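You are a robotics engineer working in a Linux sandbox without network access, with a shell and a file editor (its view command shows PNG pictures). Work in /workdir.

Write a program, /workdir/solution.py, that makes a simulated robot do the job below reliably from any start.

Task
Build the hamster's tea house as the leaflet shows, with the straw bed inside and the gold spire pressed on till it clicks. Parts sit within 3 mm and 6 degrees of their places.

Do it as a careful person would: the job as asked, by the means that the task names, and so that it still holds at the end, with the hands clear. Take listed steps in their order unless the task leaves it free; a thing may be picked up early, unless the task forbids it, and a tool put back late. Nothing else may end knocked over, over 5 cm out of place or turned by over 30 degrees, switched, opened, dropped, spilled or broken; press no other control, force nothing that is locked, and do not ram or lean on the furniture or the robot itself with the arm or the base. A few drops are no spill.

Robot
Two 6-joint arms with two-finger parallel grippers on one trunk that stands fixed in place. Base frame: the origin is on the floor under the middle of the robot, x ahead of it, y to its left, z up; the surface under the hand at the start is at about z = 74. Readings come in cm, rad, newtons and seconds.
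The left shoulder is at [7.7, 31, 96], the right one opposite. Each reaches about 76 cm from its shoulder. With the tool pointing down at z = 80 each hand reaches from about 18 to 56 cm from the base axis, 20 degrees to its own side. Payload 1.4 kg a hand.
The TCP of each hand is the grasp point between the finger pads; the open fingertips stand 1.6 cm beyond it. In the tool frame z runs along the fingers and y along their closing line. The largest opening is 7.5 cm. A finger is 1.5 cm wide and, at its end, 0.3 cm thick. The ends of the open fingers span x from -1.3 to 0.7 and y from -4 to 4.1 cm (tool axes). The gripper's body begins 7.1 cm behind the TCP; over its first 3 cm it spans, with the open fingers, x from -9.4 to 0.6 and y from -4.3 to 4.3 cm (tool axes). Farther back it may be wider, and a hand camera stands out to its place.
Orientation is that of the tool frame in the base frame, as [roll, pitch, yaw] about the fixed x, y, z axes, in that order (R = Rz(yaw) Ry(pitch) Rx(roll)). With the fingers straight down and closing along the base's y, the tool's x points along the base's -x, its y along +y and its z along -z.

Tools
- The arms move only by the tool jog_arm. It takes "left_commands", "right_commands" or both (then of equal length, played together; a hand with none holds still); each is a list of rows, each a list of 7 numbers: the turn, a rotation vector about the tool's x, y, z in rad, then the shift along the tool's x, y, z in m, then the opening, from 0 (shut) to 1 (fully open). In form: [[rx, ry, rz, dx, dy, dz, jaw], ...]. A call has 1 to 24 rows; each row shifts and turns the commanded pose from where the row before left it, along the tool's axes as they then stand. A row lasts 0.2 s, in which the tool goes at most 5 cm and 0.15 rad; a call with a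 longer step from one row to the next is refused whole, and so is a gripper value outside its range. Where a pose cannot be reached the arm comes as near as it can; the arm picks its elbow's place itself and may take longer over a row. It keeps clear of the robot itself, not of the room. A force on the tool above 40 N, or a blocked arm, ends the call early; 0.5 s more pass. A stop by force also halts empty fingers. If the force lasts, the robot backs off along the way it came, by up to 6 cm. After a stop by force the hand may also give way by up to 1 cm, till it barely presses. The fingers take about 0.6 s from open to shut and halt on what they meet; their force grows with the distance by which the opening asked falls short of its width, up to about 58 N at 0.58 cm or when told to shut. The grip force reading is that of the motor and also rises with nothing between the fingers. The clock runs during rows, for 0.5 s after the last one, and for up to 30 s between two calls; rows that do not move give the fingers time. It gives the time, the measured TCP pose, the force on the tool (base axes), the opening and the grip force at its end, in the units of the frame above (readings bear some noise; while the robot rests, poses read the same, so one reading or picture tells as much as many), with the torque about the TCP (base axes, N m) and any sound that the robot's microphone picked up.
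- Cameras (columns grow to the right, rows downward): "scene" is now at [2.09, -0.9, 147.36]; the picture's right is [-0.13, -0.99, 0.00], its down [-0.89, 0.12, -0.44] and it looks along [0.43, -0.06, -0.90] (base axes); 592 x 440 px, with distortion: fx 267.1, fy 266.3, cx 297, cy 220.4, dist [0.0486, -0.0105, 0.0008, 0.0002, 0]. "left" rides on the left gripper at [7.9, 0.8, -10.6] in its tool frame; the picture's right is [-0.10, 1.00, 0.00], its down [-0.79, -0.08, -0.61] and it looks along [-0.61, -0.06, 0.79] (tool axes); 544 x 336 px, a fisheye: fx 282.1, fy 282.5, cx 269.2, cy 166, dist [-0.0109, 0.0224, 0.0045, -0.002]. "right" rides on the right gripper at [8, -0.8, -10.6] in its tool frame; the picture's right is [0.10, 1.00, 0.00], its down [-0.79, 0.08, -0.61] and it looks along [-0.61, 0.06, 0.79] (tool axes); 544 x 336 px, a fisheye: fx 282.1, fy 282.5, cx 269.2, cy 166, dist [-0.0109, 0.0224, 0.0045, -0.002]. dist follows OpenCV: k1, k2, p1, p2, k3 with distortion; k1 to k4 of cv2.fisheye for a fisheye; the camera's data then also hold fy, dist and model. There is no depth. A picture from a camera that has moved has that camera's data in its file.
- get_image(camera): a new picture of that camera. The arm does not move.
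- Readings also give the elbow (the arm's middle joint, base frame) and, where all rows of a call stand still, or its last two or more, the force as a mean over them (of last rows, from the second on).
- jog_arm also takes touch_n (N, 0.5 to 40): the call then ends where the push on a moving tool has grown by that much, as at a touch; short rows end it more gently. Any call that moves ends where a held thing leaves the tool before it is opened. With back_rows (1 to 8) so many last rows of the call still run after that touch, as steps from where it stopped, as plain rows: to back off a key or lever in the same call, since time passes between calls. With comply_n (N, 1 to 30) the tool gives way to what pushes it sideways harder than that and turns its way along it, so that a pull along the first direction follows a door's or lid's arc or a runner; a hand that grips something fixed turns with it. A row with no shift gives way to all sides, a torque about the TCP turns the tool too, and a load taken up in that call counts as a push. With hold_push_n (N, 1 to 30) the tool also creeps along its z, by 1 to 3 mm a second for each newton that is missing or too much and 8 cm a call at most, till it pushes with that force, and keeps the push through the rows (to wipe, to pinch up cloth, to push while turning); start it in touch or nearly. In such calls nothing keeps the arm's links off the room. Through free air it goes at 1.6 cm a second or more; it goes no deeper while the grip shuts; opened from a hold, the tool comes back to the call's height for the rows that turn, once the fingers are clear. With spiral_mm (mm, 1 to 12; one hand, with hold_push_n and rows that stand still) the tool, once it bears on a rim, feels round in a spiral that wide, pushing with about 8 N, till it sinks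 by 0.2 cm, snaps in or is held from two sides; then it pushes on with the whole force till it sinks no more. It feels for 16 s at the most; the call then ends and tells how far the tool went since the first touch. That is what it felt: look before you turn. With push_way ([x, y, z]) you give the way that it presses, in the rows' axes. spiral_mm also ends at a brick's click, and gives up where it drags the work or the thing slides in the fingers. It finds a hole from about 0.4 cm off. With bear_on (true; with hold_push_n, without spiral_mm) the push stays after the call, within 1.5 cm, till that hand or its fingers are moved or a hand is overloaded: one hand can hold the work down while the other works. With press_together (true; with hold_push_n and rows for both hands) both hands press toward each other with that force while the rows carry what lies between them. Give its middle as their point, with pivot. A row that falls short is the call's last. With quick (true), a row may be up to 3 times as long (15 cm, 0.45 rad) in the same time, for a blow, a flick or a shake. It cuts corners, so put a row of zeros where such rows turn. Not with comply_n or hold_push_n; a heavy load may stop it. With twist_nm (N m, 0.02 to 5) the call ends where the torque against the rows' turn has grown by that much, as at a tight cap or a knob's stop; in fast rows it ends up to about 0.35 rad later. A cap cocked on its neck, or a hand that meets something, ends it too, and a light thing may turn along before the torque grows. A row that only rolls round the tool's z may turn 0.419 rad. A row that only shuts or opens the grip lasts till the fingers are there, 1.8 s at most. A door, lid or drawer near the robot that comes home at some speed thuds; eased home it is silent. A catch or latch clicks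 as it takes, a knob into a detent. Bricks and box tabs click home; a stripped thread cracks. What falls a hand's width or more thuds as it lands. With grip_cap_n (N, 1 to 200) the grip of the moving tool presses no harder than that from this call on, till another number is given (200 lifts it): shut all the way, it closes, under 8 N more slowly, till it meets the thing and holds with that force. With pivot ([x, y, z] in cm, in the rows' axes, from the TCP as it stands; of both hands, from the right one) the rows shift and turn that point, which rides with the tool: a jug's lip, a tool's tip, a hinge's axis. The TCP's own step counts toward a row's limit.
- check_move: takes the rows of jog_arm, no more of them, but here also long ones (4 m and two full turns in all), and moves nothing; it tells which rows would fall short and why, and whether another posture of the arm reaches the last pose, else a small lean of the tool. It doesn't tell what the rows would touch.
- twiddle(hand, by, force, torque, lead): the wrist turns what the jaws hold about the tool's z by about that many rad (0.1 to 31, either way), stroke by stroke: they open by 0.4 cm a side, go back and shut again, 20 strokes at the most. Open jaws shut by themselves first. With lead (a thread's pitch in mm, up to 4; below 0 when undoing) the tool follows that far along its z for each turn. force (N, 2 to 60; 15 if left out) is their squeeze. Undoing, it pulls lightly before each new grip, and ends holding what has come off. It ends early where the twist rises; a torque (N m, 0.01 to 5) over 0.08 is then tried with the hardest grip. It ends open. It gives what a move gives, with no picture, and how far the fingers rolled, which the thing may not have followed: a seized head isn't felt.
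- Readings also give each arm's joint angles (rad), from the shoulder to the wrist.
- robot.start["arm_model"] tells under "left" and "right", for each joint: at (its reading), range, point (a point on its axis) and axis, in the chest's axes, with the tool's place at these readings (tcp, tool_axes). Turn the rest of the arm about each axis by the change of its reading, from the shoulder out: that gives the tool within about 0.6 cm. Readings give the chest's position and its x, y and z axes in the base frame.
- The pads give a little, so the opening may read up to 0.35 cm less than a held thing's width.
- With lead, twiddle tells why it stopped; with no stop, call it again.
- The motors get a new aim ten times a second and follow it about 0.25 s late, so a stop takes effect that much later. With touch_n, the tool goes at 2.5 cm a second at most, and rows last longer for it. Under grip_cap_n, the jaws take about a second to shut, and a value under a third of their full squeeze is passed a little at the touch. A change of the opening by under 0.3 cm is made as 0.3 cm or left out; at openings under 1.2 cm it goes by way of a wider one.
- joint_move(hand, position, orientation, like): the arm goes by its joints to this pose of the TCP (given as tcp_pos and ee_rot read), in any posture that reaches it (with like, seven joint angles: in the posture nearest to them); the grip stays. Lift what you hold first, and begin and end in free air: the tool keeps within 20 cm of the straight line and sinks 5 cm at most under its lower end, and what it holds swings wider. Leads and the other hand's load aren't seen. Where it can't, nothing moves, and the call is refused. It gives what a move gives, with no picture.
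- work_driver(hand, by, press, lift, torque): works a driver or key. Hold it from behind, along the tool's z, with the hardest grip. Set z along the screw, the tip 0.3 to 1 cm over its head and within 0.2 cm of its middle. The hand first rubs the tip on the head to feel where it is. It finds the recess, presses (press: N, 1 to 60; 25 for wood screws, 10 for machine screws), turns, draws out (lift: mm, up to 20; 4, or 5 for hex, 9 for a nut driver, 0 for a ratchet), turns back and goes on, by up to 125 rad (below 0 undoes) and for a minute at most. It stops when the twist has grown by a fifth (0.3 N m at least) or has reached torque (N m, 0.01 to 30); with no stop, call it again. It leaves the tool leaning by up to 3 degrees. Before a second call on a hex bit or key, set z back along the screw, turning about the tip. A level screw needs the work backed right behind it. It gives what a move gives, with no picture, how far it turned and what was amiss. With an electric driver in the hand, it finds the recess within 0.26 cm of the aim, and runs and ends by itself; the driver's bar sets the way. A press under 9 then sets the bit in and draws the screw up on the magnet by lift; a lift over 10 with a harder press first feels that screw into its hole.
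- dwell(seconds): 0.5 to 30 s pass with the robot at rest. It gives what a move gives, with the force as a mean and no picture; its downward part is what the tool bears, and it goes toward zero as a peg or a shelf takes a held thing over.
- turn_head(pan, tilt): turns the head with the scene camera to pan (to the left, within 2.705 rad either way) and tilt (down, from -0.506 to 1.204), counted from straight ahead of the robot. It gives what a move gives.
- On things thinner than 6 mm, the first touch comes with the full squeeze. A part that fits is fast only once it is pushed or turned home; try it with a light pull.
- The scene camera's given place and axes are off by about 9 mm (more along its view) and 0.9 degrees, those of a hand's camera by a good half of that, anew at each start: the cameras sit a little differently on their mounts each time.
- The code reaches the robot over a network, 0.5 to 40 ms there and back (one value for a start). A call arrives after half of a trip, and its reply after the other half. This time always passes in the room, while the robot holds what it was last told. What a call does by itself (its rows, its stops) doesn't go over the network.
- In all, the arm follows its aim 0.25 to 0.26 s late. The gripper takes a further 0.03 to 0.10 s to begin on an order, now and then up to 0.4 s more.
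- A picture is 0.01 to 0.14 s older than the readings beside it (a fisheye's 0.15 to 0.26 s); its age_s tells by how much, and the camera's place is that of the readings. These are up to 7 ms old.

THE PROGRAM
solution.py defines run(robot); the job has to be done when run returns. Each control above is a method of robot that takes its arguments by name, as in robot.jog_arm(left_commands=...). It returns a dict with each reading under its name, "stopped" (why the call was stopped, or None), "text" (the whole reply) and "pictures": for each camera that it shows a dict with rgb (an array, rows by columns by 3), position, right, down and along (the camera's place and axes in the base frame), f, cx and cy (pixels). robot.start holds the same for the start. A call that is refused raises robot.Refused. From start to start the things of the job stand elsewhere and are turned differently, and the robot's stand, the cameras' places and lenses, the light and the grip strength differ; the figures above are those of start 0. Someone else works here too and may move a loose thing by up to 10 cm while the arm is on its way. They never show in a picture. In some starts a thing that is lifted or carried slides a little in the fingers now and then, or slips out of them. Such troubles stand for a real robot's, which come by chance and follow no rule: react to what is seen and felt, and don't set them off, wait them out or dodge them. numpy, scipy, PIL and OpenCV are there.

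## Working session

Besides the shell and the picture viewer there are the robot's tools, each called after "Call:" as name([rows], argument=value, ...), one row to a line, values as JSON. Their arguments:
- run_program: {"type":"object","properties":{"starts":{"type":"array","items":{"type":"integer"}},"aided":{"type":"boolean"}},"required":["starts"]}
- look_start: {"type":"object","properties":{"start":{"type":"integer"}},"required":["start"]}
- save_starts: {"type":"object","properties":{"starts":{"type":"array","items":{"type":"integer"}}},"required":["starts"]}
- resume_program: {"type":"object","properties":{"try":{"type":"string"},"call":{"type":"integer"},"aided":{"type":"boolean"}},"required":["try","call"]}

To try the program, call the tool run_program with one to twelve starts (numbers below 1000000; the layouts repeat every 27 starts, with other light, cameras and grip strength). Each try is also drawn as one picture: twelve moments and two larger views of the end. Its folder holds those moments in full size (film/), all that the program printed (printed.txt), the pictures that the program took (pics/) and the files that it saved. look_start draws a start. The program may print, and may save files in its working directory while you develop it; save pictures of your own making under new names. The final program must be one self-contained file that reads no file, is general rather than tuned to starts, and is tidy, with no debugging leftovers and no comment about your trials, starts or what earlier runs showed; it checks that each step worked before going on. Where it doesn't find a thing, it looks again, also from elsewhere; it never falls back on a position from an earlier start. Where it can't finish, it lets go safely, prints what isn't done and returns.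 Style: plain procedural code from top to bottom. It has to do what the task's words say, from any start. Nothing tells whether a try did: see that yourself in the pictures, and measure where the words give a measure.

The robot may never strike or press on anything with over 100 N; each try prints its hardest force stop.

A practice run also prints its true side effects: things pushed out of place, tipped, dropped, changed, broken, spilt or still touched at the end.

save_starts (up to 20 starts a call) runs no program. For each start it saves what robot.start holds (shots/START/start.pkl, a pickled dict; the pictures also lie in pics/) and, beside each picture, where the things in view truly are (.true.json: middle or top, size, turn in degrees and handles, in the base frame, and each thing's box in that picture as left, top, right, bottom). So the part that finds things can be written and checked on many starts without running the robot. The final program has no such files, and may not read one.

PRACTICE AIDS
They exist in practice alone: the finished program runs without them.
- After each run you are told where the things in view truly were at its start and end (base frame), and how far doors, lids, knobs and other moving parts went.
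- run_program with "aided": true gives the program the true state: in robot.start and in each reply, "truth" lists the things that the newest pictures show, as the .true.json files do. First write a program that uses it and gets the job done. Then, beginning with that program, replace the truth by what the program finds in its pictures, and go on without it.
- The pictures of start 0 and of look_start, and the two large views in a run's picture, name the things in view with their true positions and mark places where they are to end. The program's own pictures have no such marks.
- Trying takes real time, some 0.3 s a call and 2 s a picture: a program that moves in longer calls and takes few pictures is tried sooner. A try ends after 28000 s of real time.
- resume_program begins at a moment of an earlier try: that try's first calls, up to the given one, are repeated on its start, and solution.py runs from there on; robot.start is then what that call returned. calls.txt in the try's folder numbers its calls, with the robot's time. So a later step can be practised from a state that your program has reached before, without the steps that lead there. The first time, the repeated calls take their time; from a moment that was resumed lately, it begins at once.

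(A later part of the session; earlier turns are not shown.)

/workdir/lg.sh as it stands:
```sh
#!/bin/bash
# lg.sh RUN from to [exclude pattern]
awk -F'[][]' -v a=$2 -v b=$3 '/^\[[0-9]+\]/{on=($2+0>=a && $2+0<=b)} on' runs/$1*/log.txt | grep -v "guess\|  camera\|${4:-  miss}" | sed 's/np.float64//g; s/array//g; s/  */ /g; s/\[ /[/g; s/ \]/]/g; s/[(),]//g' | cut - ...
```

View /workdir/v/a.png

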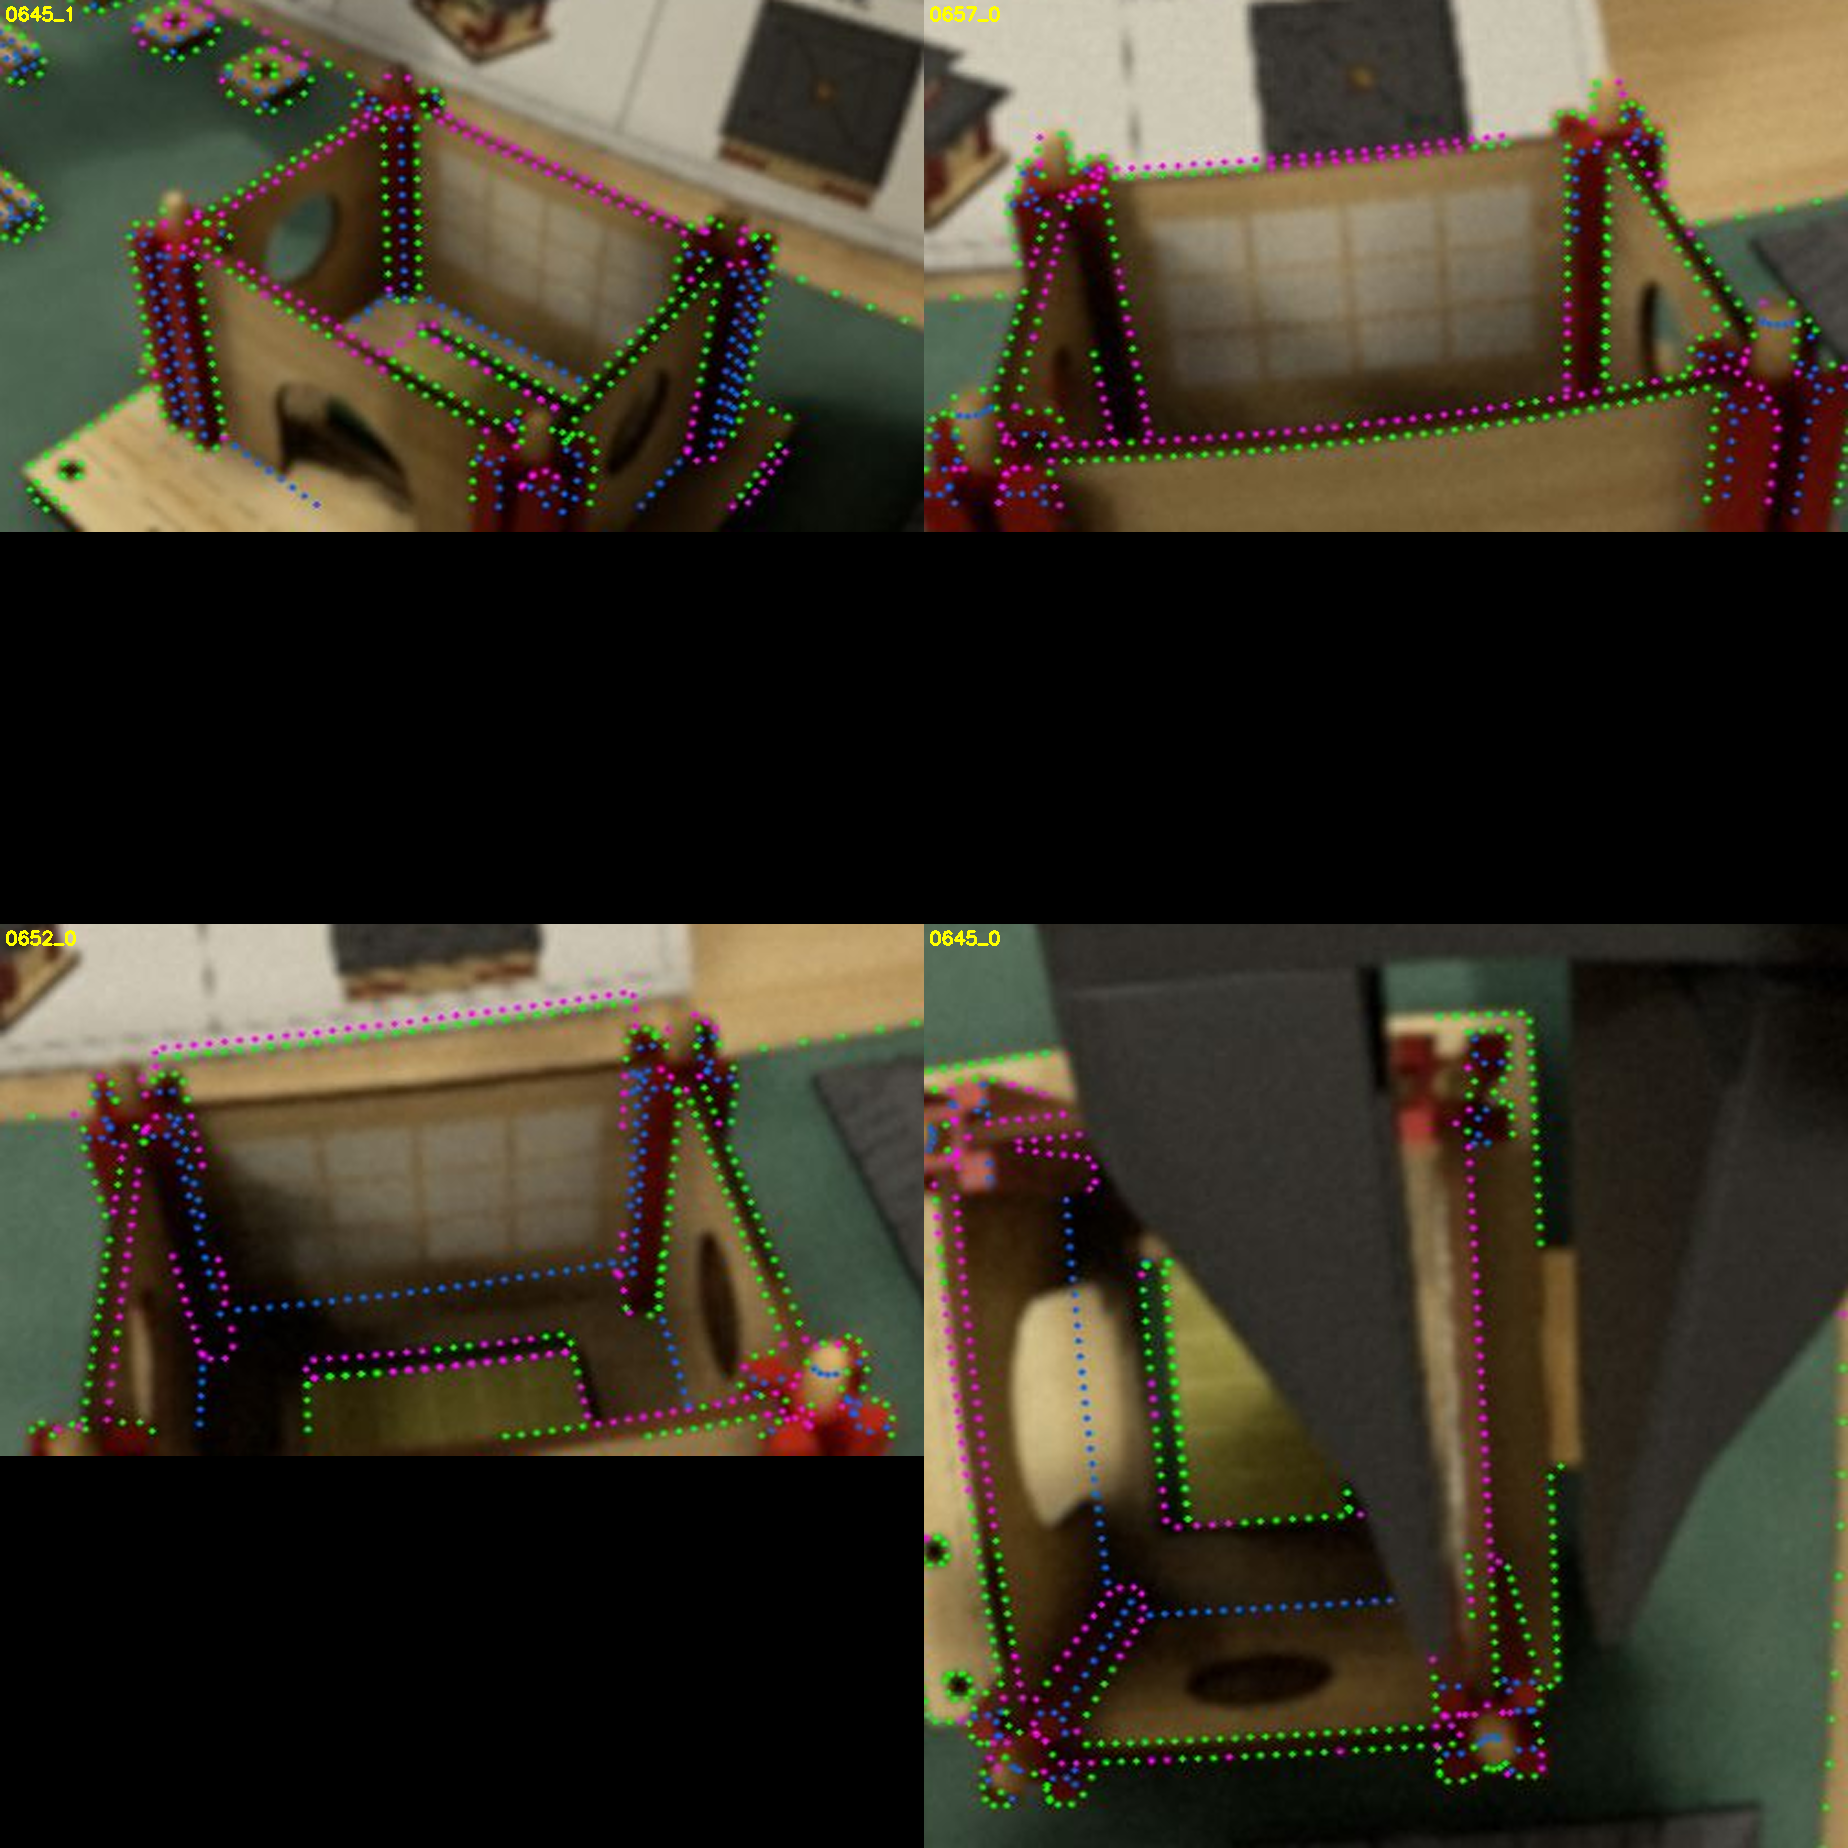

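```bash
cd /workdir && grep "=====" runs/042_start306/log.txt | cut -c1-50; ./lg.sh 042_start306 610 1030 'miss \|widen\|follow' 170 | head -220
```

```text
[38] ===== surveyed robot t 63.20 real 74.42 cpu 1
[38] ===== step 0 bed robot t 63.20 real 76.28 cpu
[80] ===== step 1 post robot t 129.20 real 191.06 
[190] ===== step 2 post robot t 274.10 real 488.23
[311] ===== step 3 post robot t 436.30 real 702.00
[363] ===== step 4 post robot t 502.80 real 792.68
[410] ===== step 5 wall robot t 562.00 real 872.55
[466] ===== step 6 wall robot t 639.30 real 1015.2
[534] ===== step 7 wall robot t 730.60 real 1226.4
[608] ===== step 8 wall robot t 820.90 real 1444.9
[1004] ===== step 9 railing robot t 1306.00 real 2
[1146] ===== step 10 railing robot t 1486.10 real 
[1201] ===== step 11 wide roof robot t 1567.50 rea
[3655] ===== end robot t 3930.30 real 7604.03 cpu 
[613] look ['left' 0.78 [-0.13 0.26 0.02 -0.66 -0.32 0.18]]
[613] part wall 0.76 [0. -0. 0. 0.09 -0.04 0.09] t [5.2 30. 0.] r [0.1 -0. 0.1]
[616] look ['left' 0.79 [-0.03 0.01 0.01 0.02 0.03 0.03]]
[616] part wall 0.76 [-0.01 0. 0. 0.16 -0.02 -0.1] t [5.19 30. 0.] r [0.2 -0.1 -0.]
[622] gap 0.31 force 31.70
[625] watch t [-12.12 -0.03 21.33] r [0. 137. 0.]
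[630] look ['left' 0.45 [-0.16 0.27 -0.13 0.41 0.26 0.08] 'right' 0.52 [0.12 -0.04 0.04 0.03 -0.07 0.09]]
[630] part wall 0.93 [-0.04 -0.01 0. 0.07 0.01 0.1] t [5.3 0.15 10.63] r [-0.3 -0.8 -1.]
[630] line up True 0 [0.4 -0.15 -0.83 0.35 0.77 0.99]
[643] look ['left' 0.42 [-0.26 -0.32 0.01 0.07 -0.1  -0.29] 'right' 0.53 [0.01 -0.02 0.01 0.02 0.02 0.05]]
[643] part wall 0.91 [0.03 0. -0. 0.1 -0.28 0.03] t [5.19 0.15 9.52] r [0.1 0.8 -0.5]
[643] line up True 1 [0.51 -0.15 0.28 -0.13 -0.8 0.51]
[658] look ['left' 0.43 [0.06 0.03 0.11 -0.03 -0.23 0.13] 'right' 0.52 [0.  0.  0.  0.01 -0.  -0.03]]
[658] part wall 0.93 [0.01 0. 0. -0.01 0.04 -0.01] t [5.71 0.03 9.32] r [0. -0.3 0.3]
[658] line up True 2 [-0.01 -0.03 0.48 -0.01 0.34 -0.3]
[673] look ['left' 0.42 [-0.08 0.01 -0.07 0.07 0.04 -0.04] 'right' 0.52 [0.01 0.02 -0.01 -0.  0.01 0.01]]
[673] part wall 0.94 [0.02 0. 0. 0.1 -0.29 -0.02] t [6.44 -0.27 11.9] r [-1.7 -2.6 -0.1]
[673] line up True 3 [-0.74 0.27 -2.1 1.66 2.61 0.14]
[688] look ['left' 0.5 [0.15 0.02 0.13 0.  -0.22 0.14] 'right' 0.51 [-0.01 0.02 -0.01 -0.  -0.02 0.]]
[688] part wall 0.95 [-0.01 0. 0.01 -0.11 0.12 -0.02] t [5.81 -0.03 9.36] r [-0.3 -0.6 0.5]
[688] line up True 4 [-0.11 0.03 0.44 0.25 0.62 -0.53]
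[703] look ['left' 0.44 [-0.29 -0.01 -0.38 0.22 0.64 -0.19] 'right' 0.51 [-0.  0.01 -0.01 -0.01 -0.01 0.]]
[703] part wall 0.93 [-0.02 0. 0. -0.04 0.18 -0.04] t [5.44 -0.03 9.99] r [-0.6 0.2 -0.2]
[703] line up True 5 [0.26 0.03 -0.19 0.57 -0.23 0.17]
[718] look ['left' 0.48 [0.08 0.07 0.15 -0.13 -0.25 0.08] 'right' 0.51 [0.  -0.02 0.01 0.  0.  0.01]]
[718] part wall 0.94 [0.01 0. 0.03 -0.07 -0.2 -0.05] t [5.88 0.08 10.86] r [-1.1 -0.7 0.3]
[718] line up False 0 [-0.1 -0.13 -2.01 0.82 0.25 -0.28]
[734] look ['left' 0.47 [0.29 0.05 0.14 -0.27 -0.32 0.19] 'right' 0.5 [-0.  -0.01 0.01 0.01 0.  0.02]]
[734] part wall 0.95 [-0. 0. 0. -0.05 0.09 -0.04] t [5.69 0.19 7.93] r [0.1 -0. 0.6]
[734] line up False 1 [0.09 -0.24 0.92 -0.3 -0.39 -0.63]
[749] look ['left' 0.42 [-0.13 -0.06 0.04 0.01 0.11 -0.17] 'right' 0.48 [-0.  0.02 -0.01 0.  -0.  -0.]]
[749] part wall 0.92 [-0.01 0. 0.02 -0.07 -0.01 -0.06] t [5.38 0.17 8.49] r [-0.2 0.6 0.3]
[749] line up False 2 [0.4 -0.21 0.36 -0.1 -0.99 -0.29]
[753] look ['left' 0.47 [0.05 0.09 0.01 0.  0.04 0.06] 'right' 0.48 [-0.  0.02 -0.01 -0.01 -0.01 -0.01]]
[753] part wall 0.96 [-0.04 0. 0.01 -0.1 0.02 -0.08] t [6.05 -0.11 9.78] r [-0.8 -1.5 -0.]
[753] line up False 3 [-0.27 0.06 -0.93 0.59 1.05 0.04]
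[761] look ['left' 0.42 [-0.15 -0.11 -0.07 0.02 -0.  -0.13] 'right' 0.49 [0.01 -0.  -0.  0.  0.01 0.]]
[761] part wall 0.93 [0. -0. -0.02 0.05 -0.1 0.05] t [5.81 0.11 9.96] r [-1. -0.6 -1.2]
[761] line up False 4 [-0.03 -0.16 -1.11 0.71 0.21 1.19]
[776] look ['left' 0.43 [-0.02 0.13 -0.15 0.17 0.04 0.23] 'right' 0.49 [-0.02 0.  0.  0.  -0.01 0.]]
[776] part wall 0.95 [-0.04 -0. -0.01 -0.08 0.51 -0.] t [5.67 -0.03 7.39] r [0.9 0.7 0.5]
[776] line up False 5 [0.11 -0.02 1.46 -1.11 -1.14 -0.51]
[791] look ['left' 0.44 [-0.16 -0.12 -0.04 0.04 0.04 -0.14] 'right' 0.48 [0. -0. -0. 0. -0. 0.]]
[791] part wall 0.93 [0.03 0. -0.01 0.02 0.06 0.03] t [5.39 0.14 9.53] r [0.5 -0.1 -0.3]
[791] TROUBLE the wall cannot be lined up
[794] look ['left' 0.38 [0.4  0.12 0.31 -0.3  -0.37 0.31]]
[794] part wall 0.92 [-0.01 -0. 0.01 -0.02 0.11 -0.01] t [6.6 -0.42 12.26] r [-4.2 -4.1 1.9]
[796] watch t [-25.72 12.09 20.28] r [-38.2 142.7 11.3]
[801] look ['left' 0.73 [-0.14 0.03 -0.14 -0.25 0.06 -0.16] 'right' 0.53 [0.1  -0.16 -0.05 -0.47 -0.07 0.14]]
[801] part wall 0.87 [-0.01 -0. -0.01 0.03 -0.07 0.04] t [-8.6 22.88 2.47] r [2.4 0.9 0.1]
[801] line up False 0 [0.68 -0.42 -1.01 -2.52 -1.76 -0.15]
[809] look ['left' 0.72 [0.01 -0.  0.05 -0.01 0.02 -0.02] 'right' 0.53 [0.  -0.01 0.02 -0.  0.04 0.02]]
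[809] part wall 0.90 [-0.01 -0. 0.01 0. 0.21 0.03] t [-7.74 22.53 1.6] r [0.5 -1.5 0.]
[809] line up False 1 [-0.17 -0.07 -0.15 -0.61 0.62 -0.05]
[815] look ['left' 0.74 [-0.01 -0.  0.01 0.04 -0.01 -0.06] 'right' 0.54 [0.01 -0.01 0.01 -0.01 0.03 0.02]]
[815] part wall 0.90 [-0. 0. -0. 0.01 0.05 0.01] t [-7.82 22.46 1.46] r [0.4 -1.2 -0.]
[815] line up False 2 [-0.09 0.01 -0.01 -0.52 0.31 0.01]
[815] lower 1.46 [-0.38 0.04 -1.46 -0.41 1.2 0.01] F [-0.8 0.6 0.2]
[816] lower 1.24 [-0.21 -0.03 -1.24 -0.5 0.66 -0.03] F [0.9 -0.6 -0.7]
[817] lower 1.06 [-0.09 -0.01 -1.06 -0.55 0.31 0.06] F [-1.7 0.1 0.1]
[818] lower 1.06 [-0.11 -0.05 -1.06 -0.55 0.32 -0.05] F [-1.3 -0.8 0.7]
[819] lower 1.08 [-0.11 -0.04 -1.08 -0.55 0.32 -0.06] F [1.4 -0.6 1.1]
[820] lower 1.06 [-0.11 -0.04 -1.06 -0.55 0.32 -0.06] F [-0.6 0.3 1.2]
[821] lower 1.08 [-0.13 -0.06 -1.08 -0.43 0.29 -0.06] F [0.4 0.0 0.5]
[822] lower 1.01 [-0.12 -0.11 -1.01 -0.43 0.3 -0.18] F [-1.8 -0.1 3.5]
[823] lower 1.05 [-0.08 -0. -1.05 -0.17 0.1 -0.15] F [-2.1 -0.8 -0.1]
[824] lower 1.05 [-0.08 0.02 -1.05 -0.18 0.1 -0.15] F [-1.7 0.1 0.0]
[825] lower 1.06 [-0.05 0.08 -1.06 -0.17 0.14 -0.08] F [0.6 0.4 0.6]
[826] lower 1.09 [-0.04 0.08 -1.09 -0.17 0.14 -0.08] F [2.5 0.5 0.5]
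[827] lower 1.01 [-0.04 0.07 -1.01 -0.17 0.14 -0.08] F [-0.4 0.4 2.0]
[828] lower 0.99 [-0.03 0.07 -0.99 -0.18 0.06 -0.05] F [-1.4 -0.1 2.2]
[829] lower 0.98 [-0.06 0.02 -0.98 -0.17 0.1 -0.09] F [-0.8 0.1 2.6]
[830] lower 0.97 [-0.06 0.02 -0.97 -0.18 0.07 -0.17] F [-2.9 1.0 3.4]
[831] lower 0.96 [-0.07 0.02 -0.96 -0.18 0.06 -0.17] F [-2.8 0.9 4.4]
[835] look ['left' 0.75 [-0.01 0.01 0.02 0.05 0.  0.02] 'right' 0.53 [0.01 0.  0.01 -0.  0.03 0.02]]
[835] part wall 0.92 [0. 0. -0.01 0.01 0.03 0.01] t [-8.12 22.47 1.08] r [-0.2 -0.1 0.2]
[835] lowered 1.08 [-0.08 0.03 -1.08 0.16 0.11 -0.17]
[840] look ['left' 0.74 [-0.01 -0.03 -0.05 0.  0.06 -0.08] 'right' 0.54 [0.01 -0.01 0.  0.02 0.01 -0.01]]
[840] part wall 0.93 [-0.06 -0.01 -0.02 0.01 0.39 0.07] t [-8.07 22.48 1.91] r [0.5 -0.2 0.1]
[840] line up False 0 [0.15 -0.01 -0.38 -0.61 -0.74 -0.13]
[845] look ['left' 0.74 [0.03 0.08 0.02 -0.07 0.  0.13] 'right' 0.55 [0.01 -0.  0.  -0.  0.03 0.02]]
[845] part wall 0.91 [0.04 0. 0.01 0.01 -0.35 -0.03] t [-7.92 22.58 1.4] r [-0.3 -0.3 -0.2]
[845] line up False 1 [0.01 -0.12 0.13 0.17 -0.61 0.22]
[849] look ['left' 0.74 [-0.  -0.  0.01 0.02 -0.04 0.05] 'right' 0.54 [-0.  -0.  0.01 0.  0.02 0.02]]
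[849] part wall 0.91 [0.02 0. 0.01 -0.01 -0.08 -0.03] t [-7.95 22.47 1.46] r [-0.6 -0.2 -0.3]
[849] line up False 2 [0.03 -0.01 0.08 0.52 -0.71 0.25]
[849] lower 1.46 [-0.25 0.03 -1.46 0.63 0.18 0.25] F [-0.1 0.4 -0.5]
[850] lower 1.13 [-0.05 0.02 -1.13 0.54 -0.38 0.25] F [1.7 0.6 -0.7]
[851] lower 1.08 [-0.05 0.02 -1.08 0.54 -0.38 0.14] F [-1.5 0.9 0.4]
[852] lower 1.09 [-0.06 -0. -1.09 0.54 -0.38 0.14] F [1.1 0.8 0.7]
[853] lower 1.10 [-0.04 0.04 -1.1 0.54 -0.38 0.25] F [1.6 1.0 1.6]
[854] lower 1.11 [-0.03 0.06 -1.11 0.66 -0.4 0.24] F [-0.3 -0.9 0.6]
[855] lower 1.11 [-0.03 0.06 -1.11 0.66 -0.4 0.24] F [0.2 0.7 0.4]
[856] lower 1.06 [-0.02 0.07 -1.06 0.64 -0.47 0.21] F [-0.1 0.6 2.0]
[857] lower 1.03 [-0.02 0.04 -1.03 0.53 -0.46 0.22] F [-1.6 0.6 1.7]
[858] lower 1.01 [-0.04 0.02 -1.01 0.53 -0.46 0.16] F [-3.1 1.0 1.9]
[859] lower 1.00 [-0.04 0.01 -1. 0.53 -0.46 0.16] F [-4.0 -0.3 3.6]
[860] lower 0.98 [-0.04 0.02 -0.98 0.53 -0.46 0.16] F [-2.5 -0.6 3.3]
[864] look ['left' 0.74 [-0.03 -0.03 -0.02 0.05 0.04 -0.07] 'right' 0.53 [0.01 -0.  0.01 0.  0.03 0.01]]
[864] part wall 0.90 [-0.02 -0. -0. -0.02 0.08 -0.01] t [-8.14 22.42 1.11] r [-0.9 0.4 -0.2]
[864] lowered 1.11 [-0.06 0.08 -1.11 0.87 -0.44 0.17]
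[869] look ['left' 0.73 [0.01 -0.03 -0.01 -0.  -0.04 -0.06] 'right' 0.54 [0.01 -0.  -0.  0.01 -0.01 -0.01]]
[869] part wall 0.82 [0.01 0. 0. 0.01 -0.17 -0.01] t [-8.14 22.41 2.11] r [-0.9 0.8 -0.3]
[869] line up False 0 [0.3 0.09 -0.54 0.74 -1.66 0.31]
[878] look ['left' 0.75 [-0.03 -0.08 -0.01 -0.02 0.03 -0.13] 'right' 0.53 [0.  0.  -0.01 0.01 -0.01 0.]]
[878] part wall 0.89 [0.01 0. -0.01 0.01 -0.09 -0.02] t [-7.86 22.37 1.74] r [-0.9 -1.1 -0.]
[878] line up False 1 [0.02 0.13 -0.18 0.8 0.23 0.04]
[885] look ['left' 0.74 [0.01 -0.01 0.01 0.02 -0.03 0.04] 'right' 0.54 [-0.  -0.  0.  0.01 -0.01 -0.]]
[885] part wall 0.87 [0.01 0. -0. -0.03 0.01 0.] t [-7.74 22.64 1.59] r [0.1 -1.4 0.1]
[885] line up False 2 [-0.1 -0.14 -0.02 -0.26 0.49 -0.06]
[889] look ['left' 0.74 [0.  0.04 0.02 -0.03 0.  0.06] 'right' 0.54 [-0.  0.  -0.01 -0.  -0.01 0.]]
[889] part wall 0.89 [-0. 0. -0. 0.01 -0.12 -0.02] t [-7.77 22.46 1.71] r [-0.7 -1.2 0.]
[889] line up False 3 [-0.08 0.05 -0.15 0.55 0.36 -0.04]
[889] lower 1.71 [-0.36 0.08 -1.71 0.67 1.24 -0.05] F [-0.6 -1.0 -0.2]
[890] lower 1.54 [-0.28 0.07 -1.54 0.56 0.99 -0.09] F [-2.1 -0.6 0.0]
[891] lower 1.50 [-0.25 0.07 -1.5 0.55 0.91 -0.07] F [-0.2 -0.5 0.2]
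[892] lower 1.42 [-0.2 0.14 -1.42 0.53 0.8 0.06] F [0.0 -0.5 -0.1]
[893] lower 1.33 [-0.2 0. -1.33 0.18 0.86 -0.03] F [-1.0 0.3 1.3]
[894] lower 1.15 [-0.08 0.01 -1.15 0.07 0.52 0.07] F [-0.7 -0.2 -1.4]
[895] lower 1.12 [-0.06 -0.02 -1.12 0.06 0.44 0.04] F [-1.6 0.7 -0.6]
[896] lower 1.09 [-0.11 -0.07 -1.09 0.12 0.43 -0.08] F [-1.0 0.3 0.4]
[897] lower 1.09 [-0.06 -0.05 -1.09 0.16 0.31 -0.07] F [-1.0 0.0 -0.7]
[898] lower 1.07 [-0.03 -0.02 -1.07 0.15 0.31 -0.08] F [-0.8 -0.2 0.5]
[899] lower 1.02 [-0.03 -0.05 -1.02 0.16 0.31 -0.07] F [0.0 0.4 3.0]
[900] lower 1.09 [-0.04 -0.04 -1.09 0.15 0.31 -0.07] F [1.2 0.2 1.8]
[901] lower 1.08 [-0.07 -0.07 -1.08 0.15 0.31 -0.13] F [-2.5 -0.8 0.3]
[902] lower 1.11 [-0.09 -0.08 -1.11 0.27 0.29 -0.14] F [-0.2 0.3 -0.7]
[903] lower 1.11 [-0.07 -0.07 -1.11 0.26 0.21 -0.17] F [-0.3 -0.5 0.4]
[904] lower 1.06 [-0.06 -0.07 -1.06 0.36 0.16 -0.25] F [-0.7 0.9 2.4]
[905] lower 1.03 [-0.05 -0.1 -1.03 0.37 0.16 -0.25] F [-1.3 0.5 1.8]
[906] lower 1.05 [-0. -0.03 -1.05 0.35 0.08 -0.17] F [-0.4 0.3 2.8]
[907] lower 1.03 [-0.02 -0.03 -1.03 0.37 0.16 -0.14] F [-1.9 -0.1 2.8]
[908] lower 1.02 [-0.03 -0.03 -1.02 0.37 0.16 -0.14] F [-2.1 0.0 4.3]
[912] look ['left' 0.76 [0.02 0.04 0.02 -0.01 -0.01 0.03] 'right' 0.55 [-0.  -0.  0.01 0.  0.03 0.01]]
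[912] part wall 0.92 [0. -0. -0. -0.02 0. 0.] t [-8.05 22.63 1.09] r [-0.3 -0.3 0.2]
[912] lowered 1.09 [-0.15 -0.13 -1.09 0.29 0.29 -0.18]
[917] look ['left' 0.74 [-0.01 0.03 -0.02 0.01 0.02 0.06] 'right' 0.55 [0.01 -0.  0.  0.01 -0.01 -0.01]]
[917] part wall 0.89 [0.01 -0. 0.01 0.02 -0.06 0.02] t [-8.18 22.61 2.06] r [-0.3 0.1 0.1]
[917] line up False 0 [0.2 -0.19 -0.51 0.14 -0.97 -0.09]
[923] look ['left' 0.74 [0.  0.  0.01 -0.03 0.01 -0.04] 'right' 0.53 [-0.  -0.  -0.  0.01 -0.01 0.]]
[923] part wall 0.91 [0.01 0. 0.01 -0. 0.05 -0.01] t [-7.94 22.38 1.62] r [-0.2 -1.1 -0.4]
[923] line up False 1 [-0.04 0.04 -0.08 0.13 0.2 0.36]
[923] lower 1.62 [-0.33 0.08 -1.62 0.24 1.08 0.36] F [-0.2 -0.1 -0.6]
[924] lower 1.45 [-0.28 -0.02 -1.45 0.2 0.81 0.26] F [-1.1 -0.3 -0.2]
[925] lower 1.10 [-0.05 -0.02 -1.1 0.23 0.18 0.35] F [0.3 -1.1 0.2]
[926] lower 1.06 [-0.02 0.01 -1.06 0.21 0.1 0.43] F [-1.0 0.3 1.0]
[927] lower 1.06 [-0.03 -0.01 -1.06 0.22 0.1 0.44] F [-0.5 0.5 0.3]
[928] lower 1.08 [-0.01 0.02 -1.08 0.21 0.1 0.43] F [0.4 -0.1 0.0]
[929] lower 1.08 [-0.01 0. -1.08 0.22 0.1 0.43] F [-0.9 -0.4 -1.4]
[930] lower 1.09 [-0.03 -0.02 -1.09 0.22 0.1 0.44] F [-0.2 0.0 0.8]
[931] lower 0.99 [-0.06 -0.09 -0.99 0.22 0.1 0.26] F [-1.5 -0.6 1.8]
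[932] lower 0.87 [-0.02 0.05 -0.87 0.68 -0.24 0.17] F [0.8 0.4 -0.9]
[933] lower 0.71 [0. -0.02 -0.71 0.55 -0.34 0.14] F [-0.9 0.0 -0.4]
[934] lower 0.39 [-0.03 -0.02 -0.39 0.53 -0.49 0.13] F [-3.8 0.5 0.4]
[935] lower 0.18 [-0.1 -0.02 -0.18 0.53 -0.5 0.13] F [-2.9 0.1 2.1]
[936] lower -0.05 [-0.03 -0.09 0.05 0.5 -0.77 0.09] F [-4.4 -0.5 1.8]
[939] look ['left' 0.78 [-0.04 -0.06 0.04 0.01 0.03 -0.07] 'right' 0.54 [0.01 -0.01 0.  -0.01 0.04 0.]]
[939] part wall 0.83 [0.01 0. -0.01 -0.09 0.02 -0.01] t [-8.21 22.45 0.08] r [-0.7 0.5 0.]
[939] lowered 0.08 [0.01 0.05 -0.08 0.72 -0.45 -0.03]
[945] look ['left' 0.75 [0.05 0.12 -0.09 0.09 -0.02 0.16] 'right' 0.58 [-0.01 -0.01 0.02 0.  0.02 0.02]]
[945] part wall 0.94 [-0.03 -0. 0.03 -0.19 -0.08 -0.35] t [-8.23 22.5 0.03] r [-0.2 -0.1 -0.3]
[945] placed 0.94 [0.03 0. -0.03 0.19 0.08 0.35]
[945] plan right 2.22 open 2.56 lean 29.81 t [-8.24 22.34 6.53] r [-110.1 110.8 29.2] to t [5.7 0. 3.2] r [0. 0. 0.] 5.2 2
[951] look ['right' 0.83 [-0.  0.01 -0.1  -0.36 -0.22 -0.4]]
[951] part wall 0.93 [-0.02 -0.09 -0. 0.29 0.29 0.05] t [-8.25 22.41 0.02] r [0.1 0.2 -0.3]
[954] look ['right' 0.85 [0.04 -0.04 0.02 0.01 -0.03 -0.09]]
[954] part wall 0.90 [0.02 -0. -0. -0.07 -0.2 -0.02] t [-8.23 22.4 0.02] r [0. 0. -0.3]
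[960] gap 0.31 force 33.70
[963] watch t [-12.01 4.42 17.82] r [16.7 126.6 -8.2]
[969] look ['right' 0.54 [-0.13 0.09 0.13 0.2  0.02 -0.09] 'left' 0.51 [0.09 0.11 -0.04 -0.87 -0.27 -0.31]]
[969] part wall 0.95 [0.03 -0. -0.02 0. 0.05 -0.04] t [5.44 0.07 9.81] r [-0.1 0.5 -0.6]
[969] line up True 0 [0.26 -0.07 -0.01 0.11 -0.54 0.65]
[974] look ['right' 0.53 [-0.03 0.07 0.03 0.03 0.01 0.13] 'left' 0.52 [-0.02 0.02 -0.03 -0.03 -0.1  -0.03]]
[974] part wall 0.93 [0.02 0. -0.01 -0.01 -0.01 -0.04] t [5.7 0.05 9.69] r [-0.2 -0. 0.]
[974] line up True 1 [0. -0.05 0.11 0.16 0.04 -0.04]
[974] line up False 0 [0.11 -0.01 -0.84 0.36 -0.51 -0.04]
[980] look ['right' 0.52 [0.05 -0.02 -0.03 0.05 0.02 -0.06] 'left' 0.51 [-0.01 0.02 -0.02 -0.03 -0.07 -0.02]]
[980] part wall 0.96 [0. -0. -0. 0.01 -0. 0.] t [5.8 0. 8.82] r [-0.1 -0.9 0.]
[980] line up False 1 [0.01 0.04 0.03 0.25 0.3 -0.03]
[980] lower 5.62 [-0.1 -0. -5.62 0.05 0.86 -0.03] F [-1.3 0.4 0.3]
[981] lower 5.63 [-0.12 0.02 -5.63 0.05 0.85 -0.03] F [2.1 0.6 0.9]
[982] lower 5.61 [-0.1 0.04 -5.61 0.05 0.81 0.05] F [-0.7 -0.5 0.0]
[983] lower 5.24 [0.23 0.16 -5.24 0.14 0.13 -0.03] F [-1.1 -0.1 -1.5]
[984] lower 5.23 [-0.01 0.11 -5.23 -0.05 0.46 0.01] F [3.1 1.7 0.7]
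[985] lower 5.07 [0.06 0.01 -5.07 -0.16 0.36 -0.04] F [5.0 1.6 1.3]
[986] lower 5.03 [0.1 0.02 -5.03 -0.09 0.27 0.01] F [0.6 0.4 0.0]
[987] lower 4.20 [0.17 -0.02 -4.2 0.11 -0.5 -0.08] F [-1.4 -0.2 -1.4]
[988] lower 3.60 [0.04 -0.07 -3.6 0.23 -0.54 -0.11] F [-6.2 -1.8 -0.5]
[989] lower 2.63 [-0.18 -0.05 -2.63 0.53 -0.97 -0.11] F [-10.7 -3.4 -1.7]
[990] lower 1.31 [-0.07 -0.07 -1.31 0.21 -0.21 -0.13] F [9.3 2.0 -0.2]
[991] lower 0.91 [-0.15 -0.04 -0.91 0.21 -0.2 -0.02] F [-9.0 -2.2 0.1]
[992] lower 0.35 [-0.08 0.04 -0.35 0.41 -0.78 0.02] F [1.0 1.0 0.8]
[993] lower 0.30 [-0.05 0.02 -0.3 0.3 -0.88 0.08] F [0.0 -0.4 1.7]
[994] lower 0.26 [-0.02 0.05 -0.26 0.41 -0.97 0.01] F [-2.9 -0.7 1.1]
[995] lower -0.17 [-0.14 0.02 0.17 0.41 -0.97 0.01] F [-0.4 -0.1 2.6]
[998] look ['right' 0.3 [-0.01 0.15 -0.06 -0.03 0.01 0.11] 'left' 0.5 [-0.  0.04 -0.03 -0.02 -0.05 -0.04]]
[998] part wall 0.96 [0.02 -0. -0.02 -0.04 0.04 -0.01] t [5.82 0.11 3.13] r [-0.4 1. 0.2]
[998] lowered -0.07 [-0.12 -0.11 0.07 0.37 -0.95 -0.16]
[1004] look ['right' 0.44 [0.02 0.06 -0.01 0.02 -0.01 -0.] 'left' 0.51 [-0.  0.04 -0.  -0.04 -0.01 -0.04]]
[1004] part wall 0.53 [0.1 0.02 0.02 0.07 1.85 0.86] t [5.8 0.02 1.22] r [0.1 1.9 0.9]
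[1004] stuck at 2.00 0.24 1.98
[1004] stuck at 1.60 0.36 1.66
[1004] stuck at 1.20 0.36 1.22
[1004] stuck at 0.80 0.27 0.80
[1004] stuck at 0.40 0.53 0.39
[1004] placed 0.53 [-0.1 -0.02 -0.02 -0.07 -1.85 -0.86]
[1004] ===== step 9 railing robot t 1306.00 real 2557.07 cpu 215.44
[1004] plan right 0.98 open 2.80 lean 15.00 t [-2.5 -32.36 3.73] r [119.3 119.3 -15.7] to t [-6.7 5. 0.2] r [0. 0. 180.] 1.0 0
[1010] look ['right' 0.87 [0.21 0.24 -0.11 0.52 -0.26 -0.04]]
[1010] part railing 0.81 [0.06 -0.09 0. 0.02 -0.59 -0.12] t [-2.44 -32.59 0.] r [0. -0.6 -0.1]
[1013] look ['right' 0.82 [-0.04 -0.06 0.01 0.04 -0.02 -0.08]]
[1013] part railing 0.79 [-0.02 0. -0. -0.11 0.36 -0.04] t [-2.46 -32.59 0.] r [-0.1 -0.2 -0.2]
[1019] gap 0.54 force 33.40
[1024] watch t [-23.35 14.45 19.79] r [38.3 143.1 -11.2]
[1029] look ['right' 0.46 [0.09 -0.02 0.13 -0.01 -0.16 0.26] 'left' 0.72 [0.03 -0.01 0.03 0.29 0.13 0.32]]
[1029] part railing 0.86 [-0.16 -0. -0.08 -0.38 -0.27 -0.37] t [-6.56 5.2 3.72] r [-0.3 0.6 -179.9]
[1029] line up False 0 [0.04 -0.05 -2.07 0.07 -0.73 -0.11]
```

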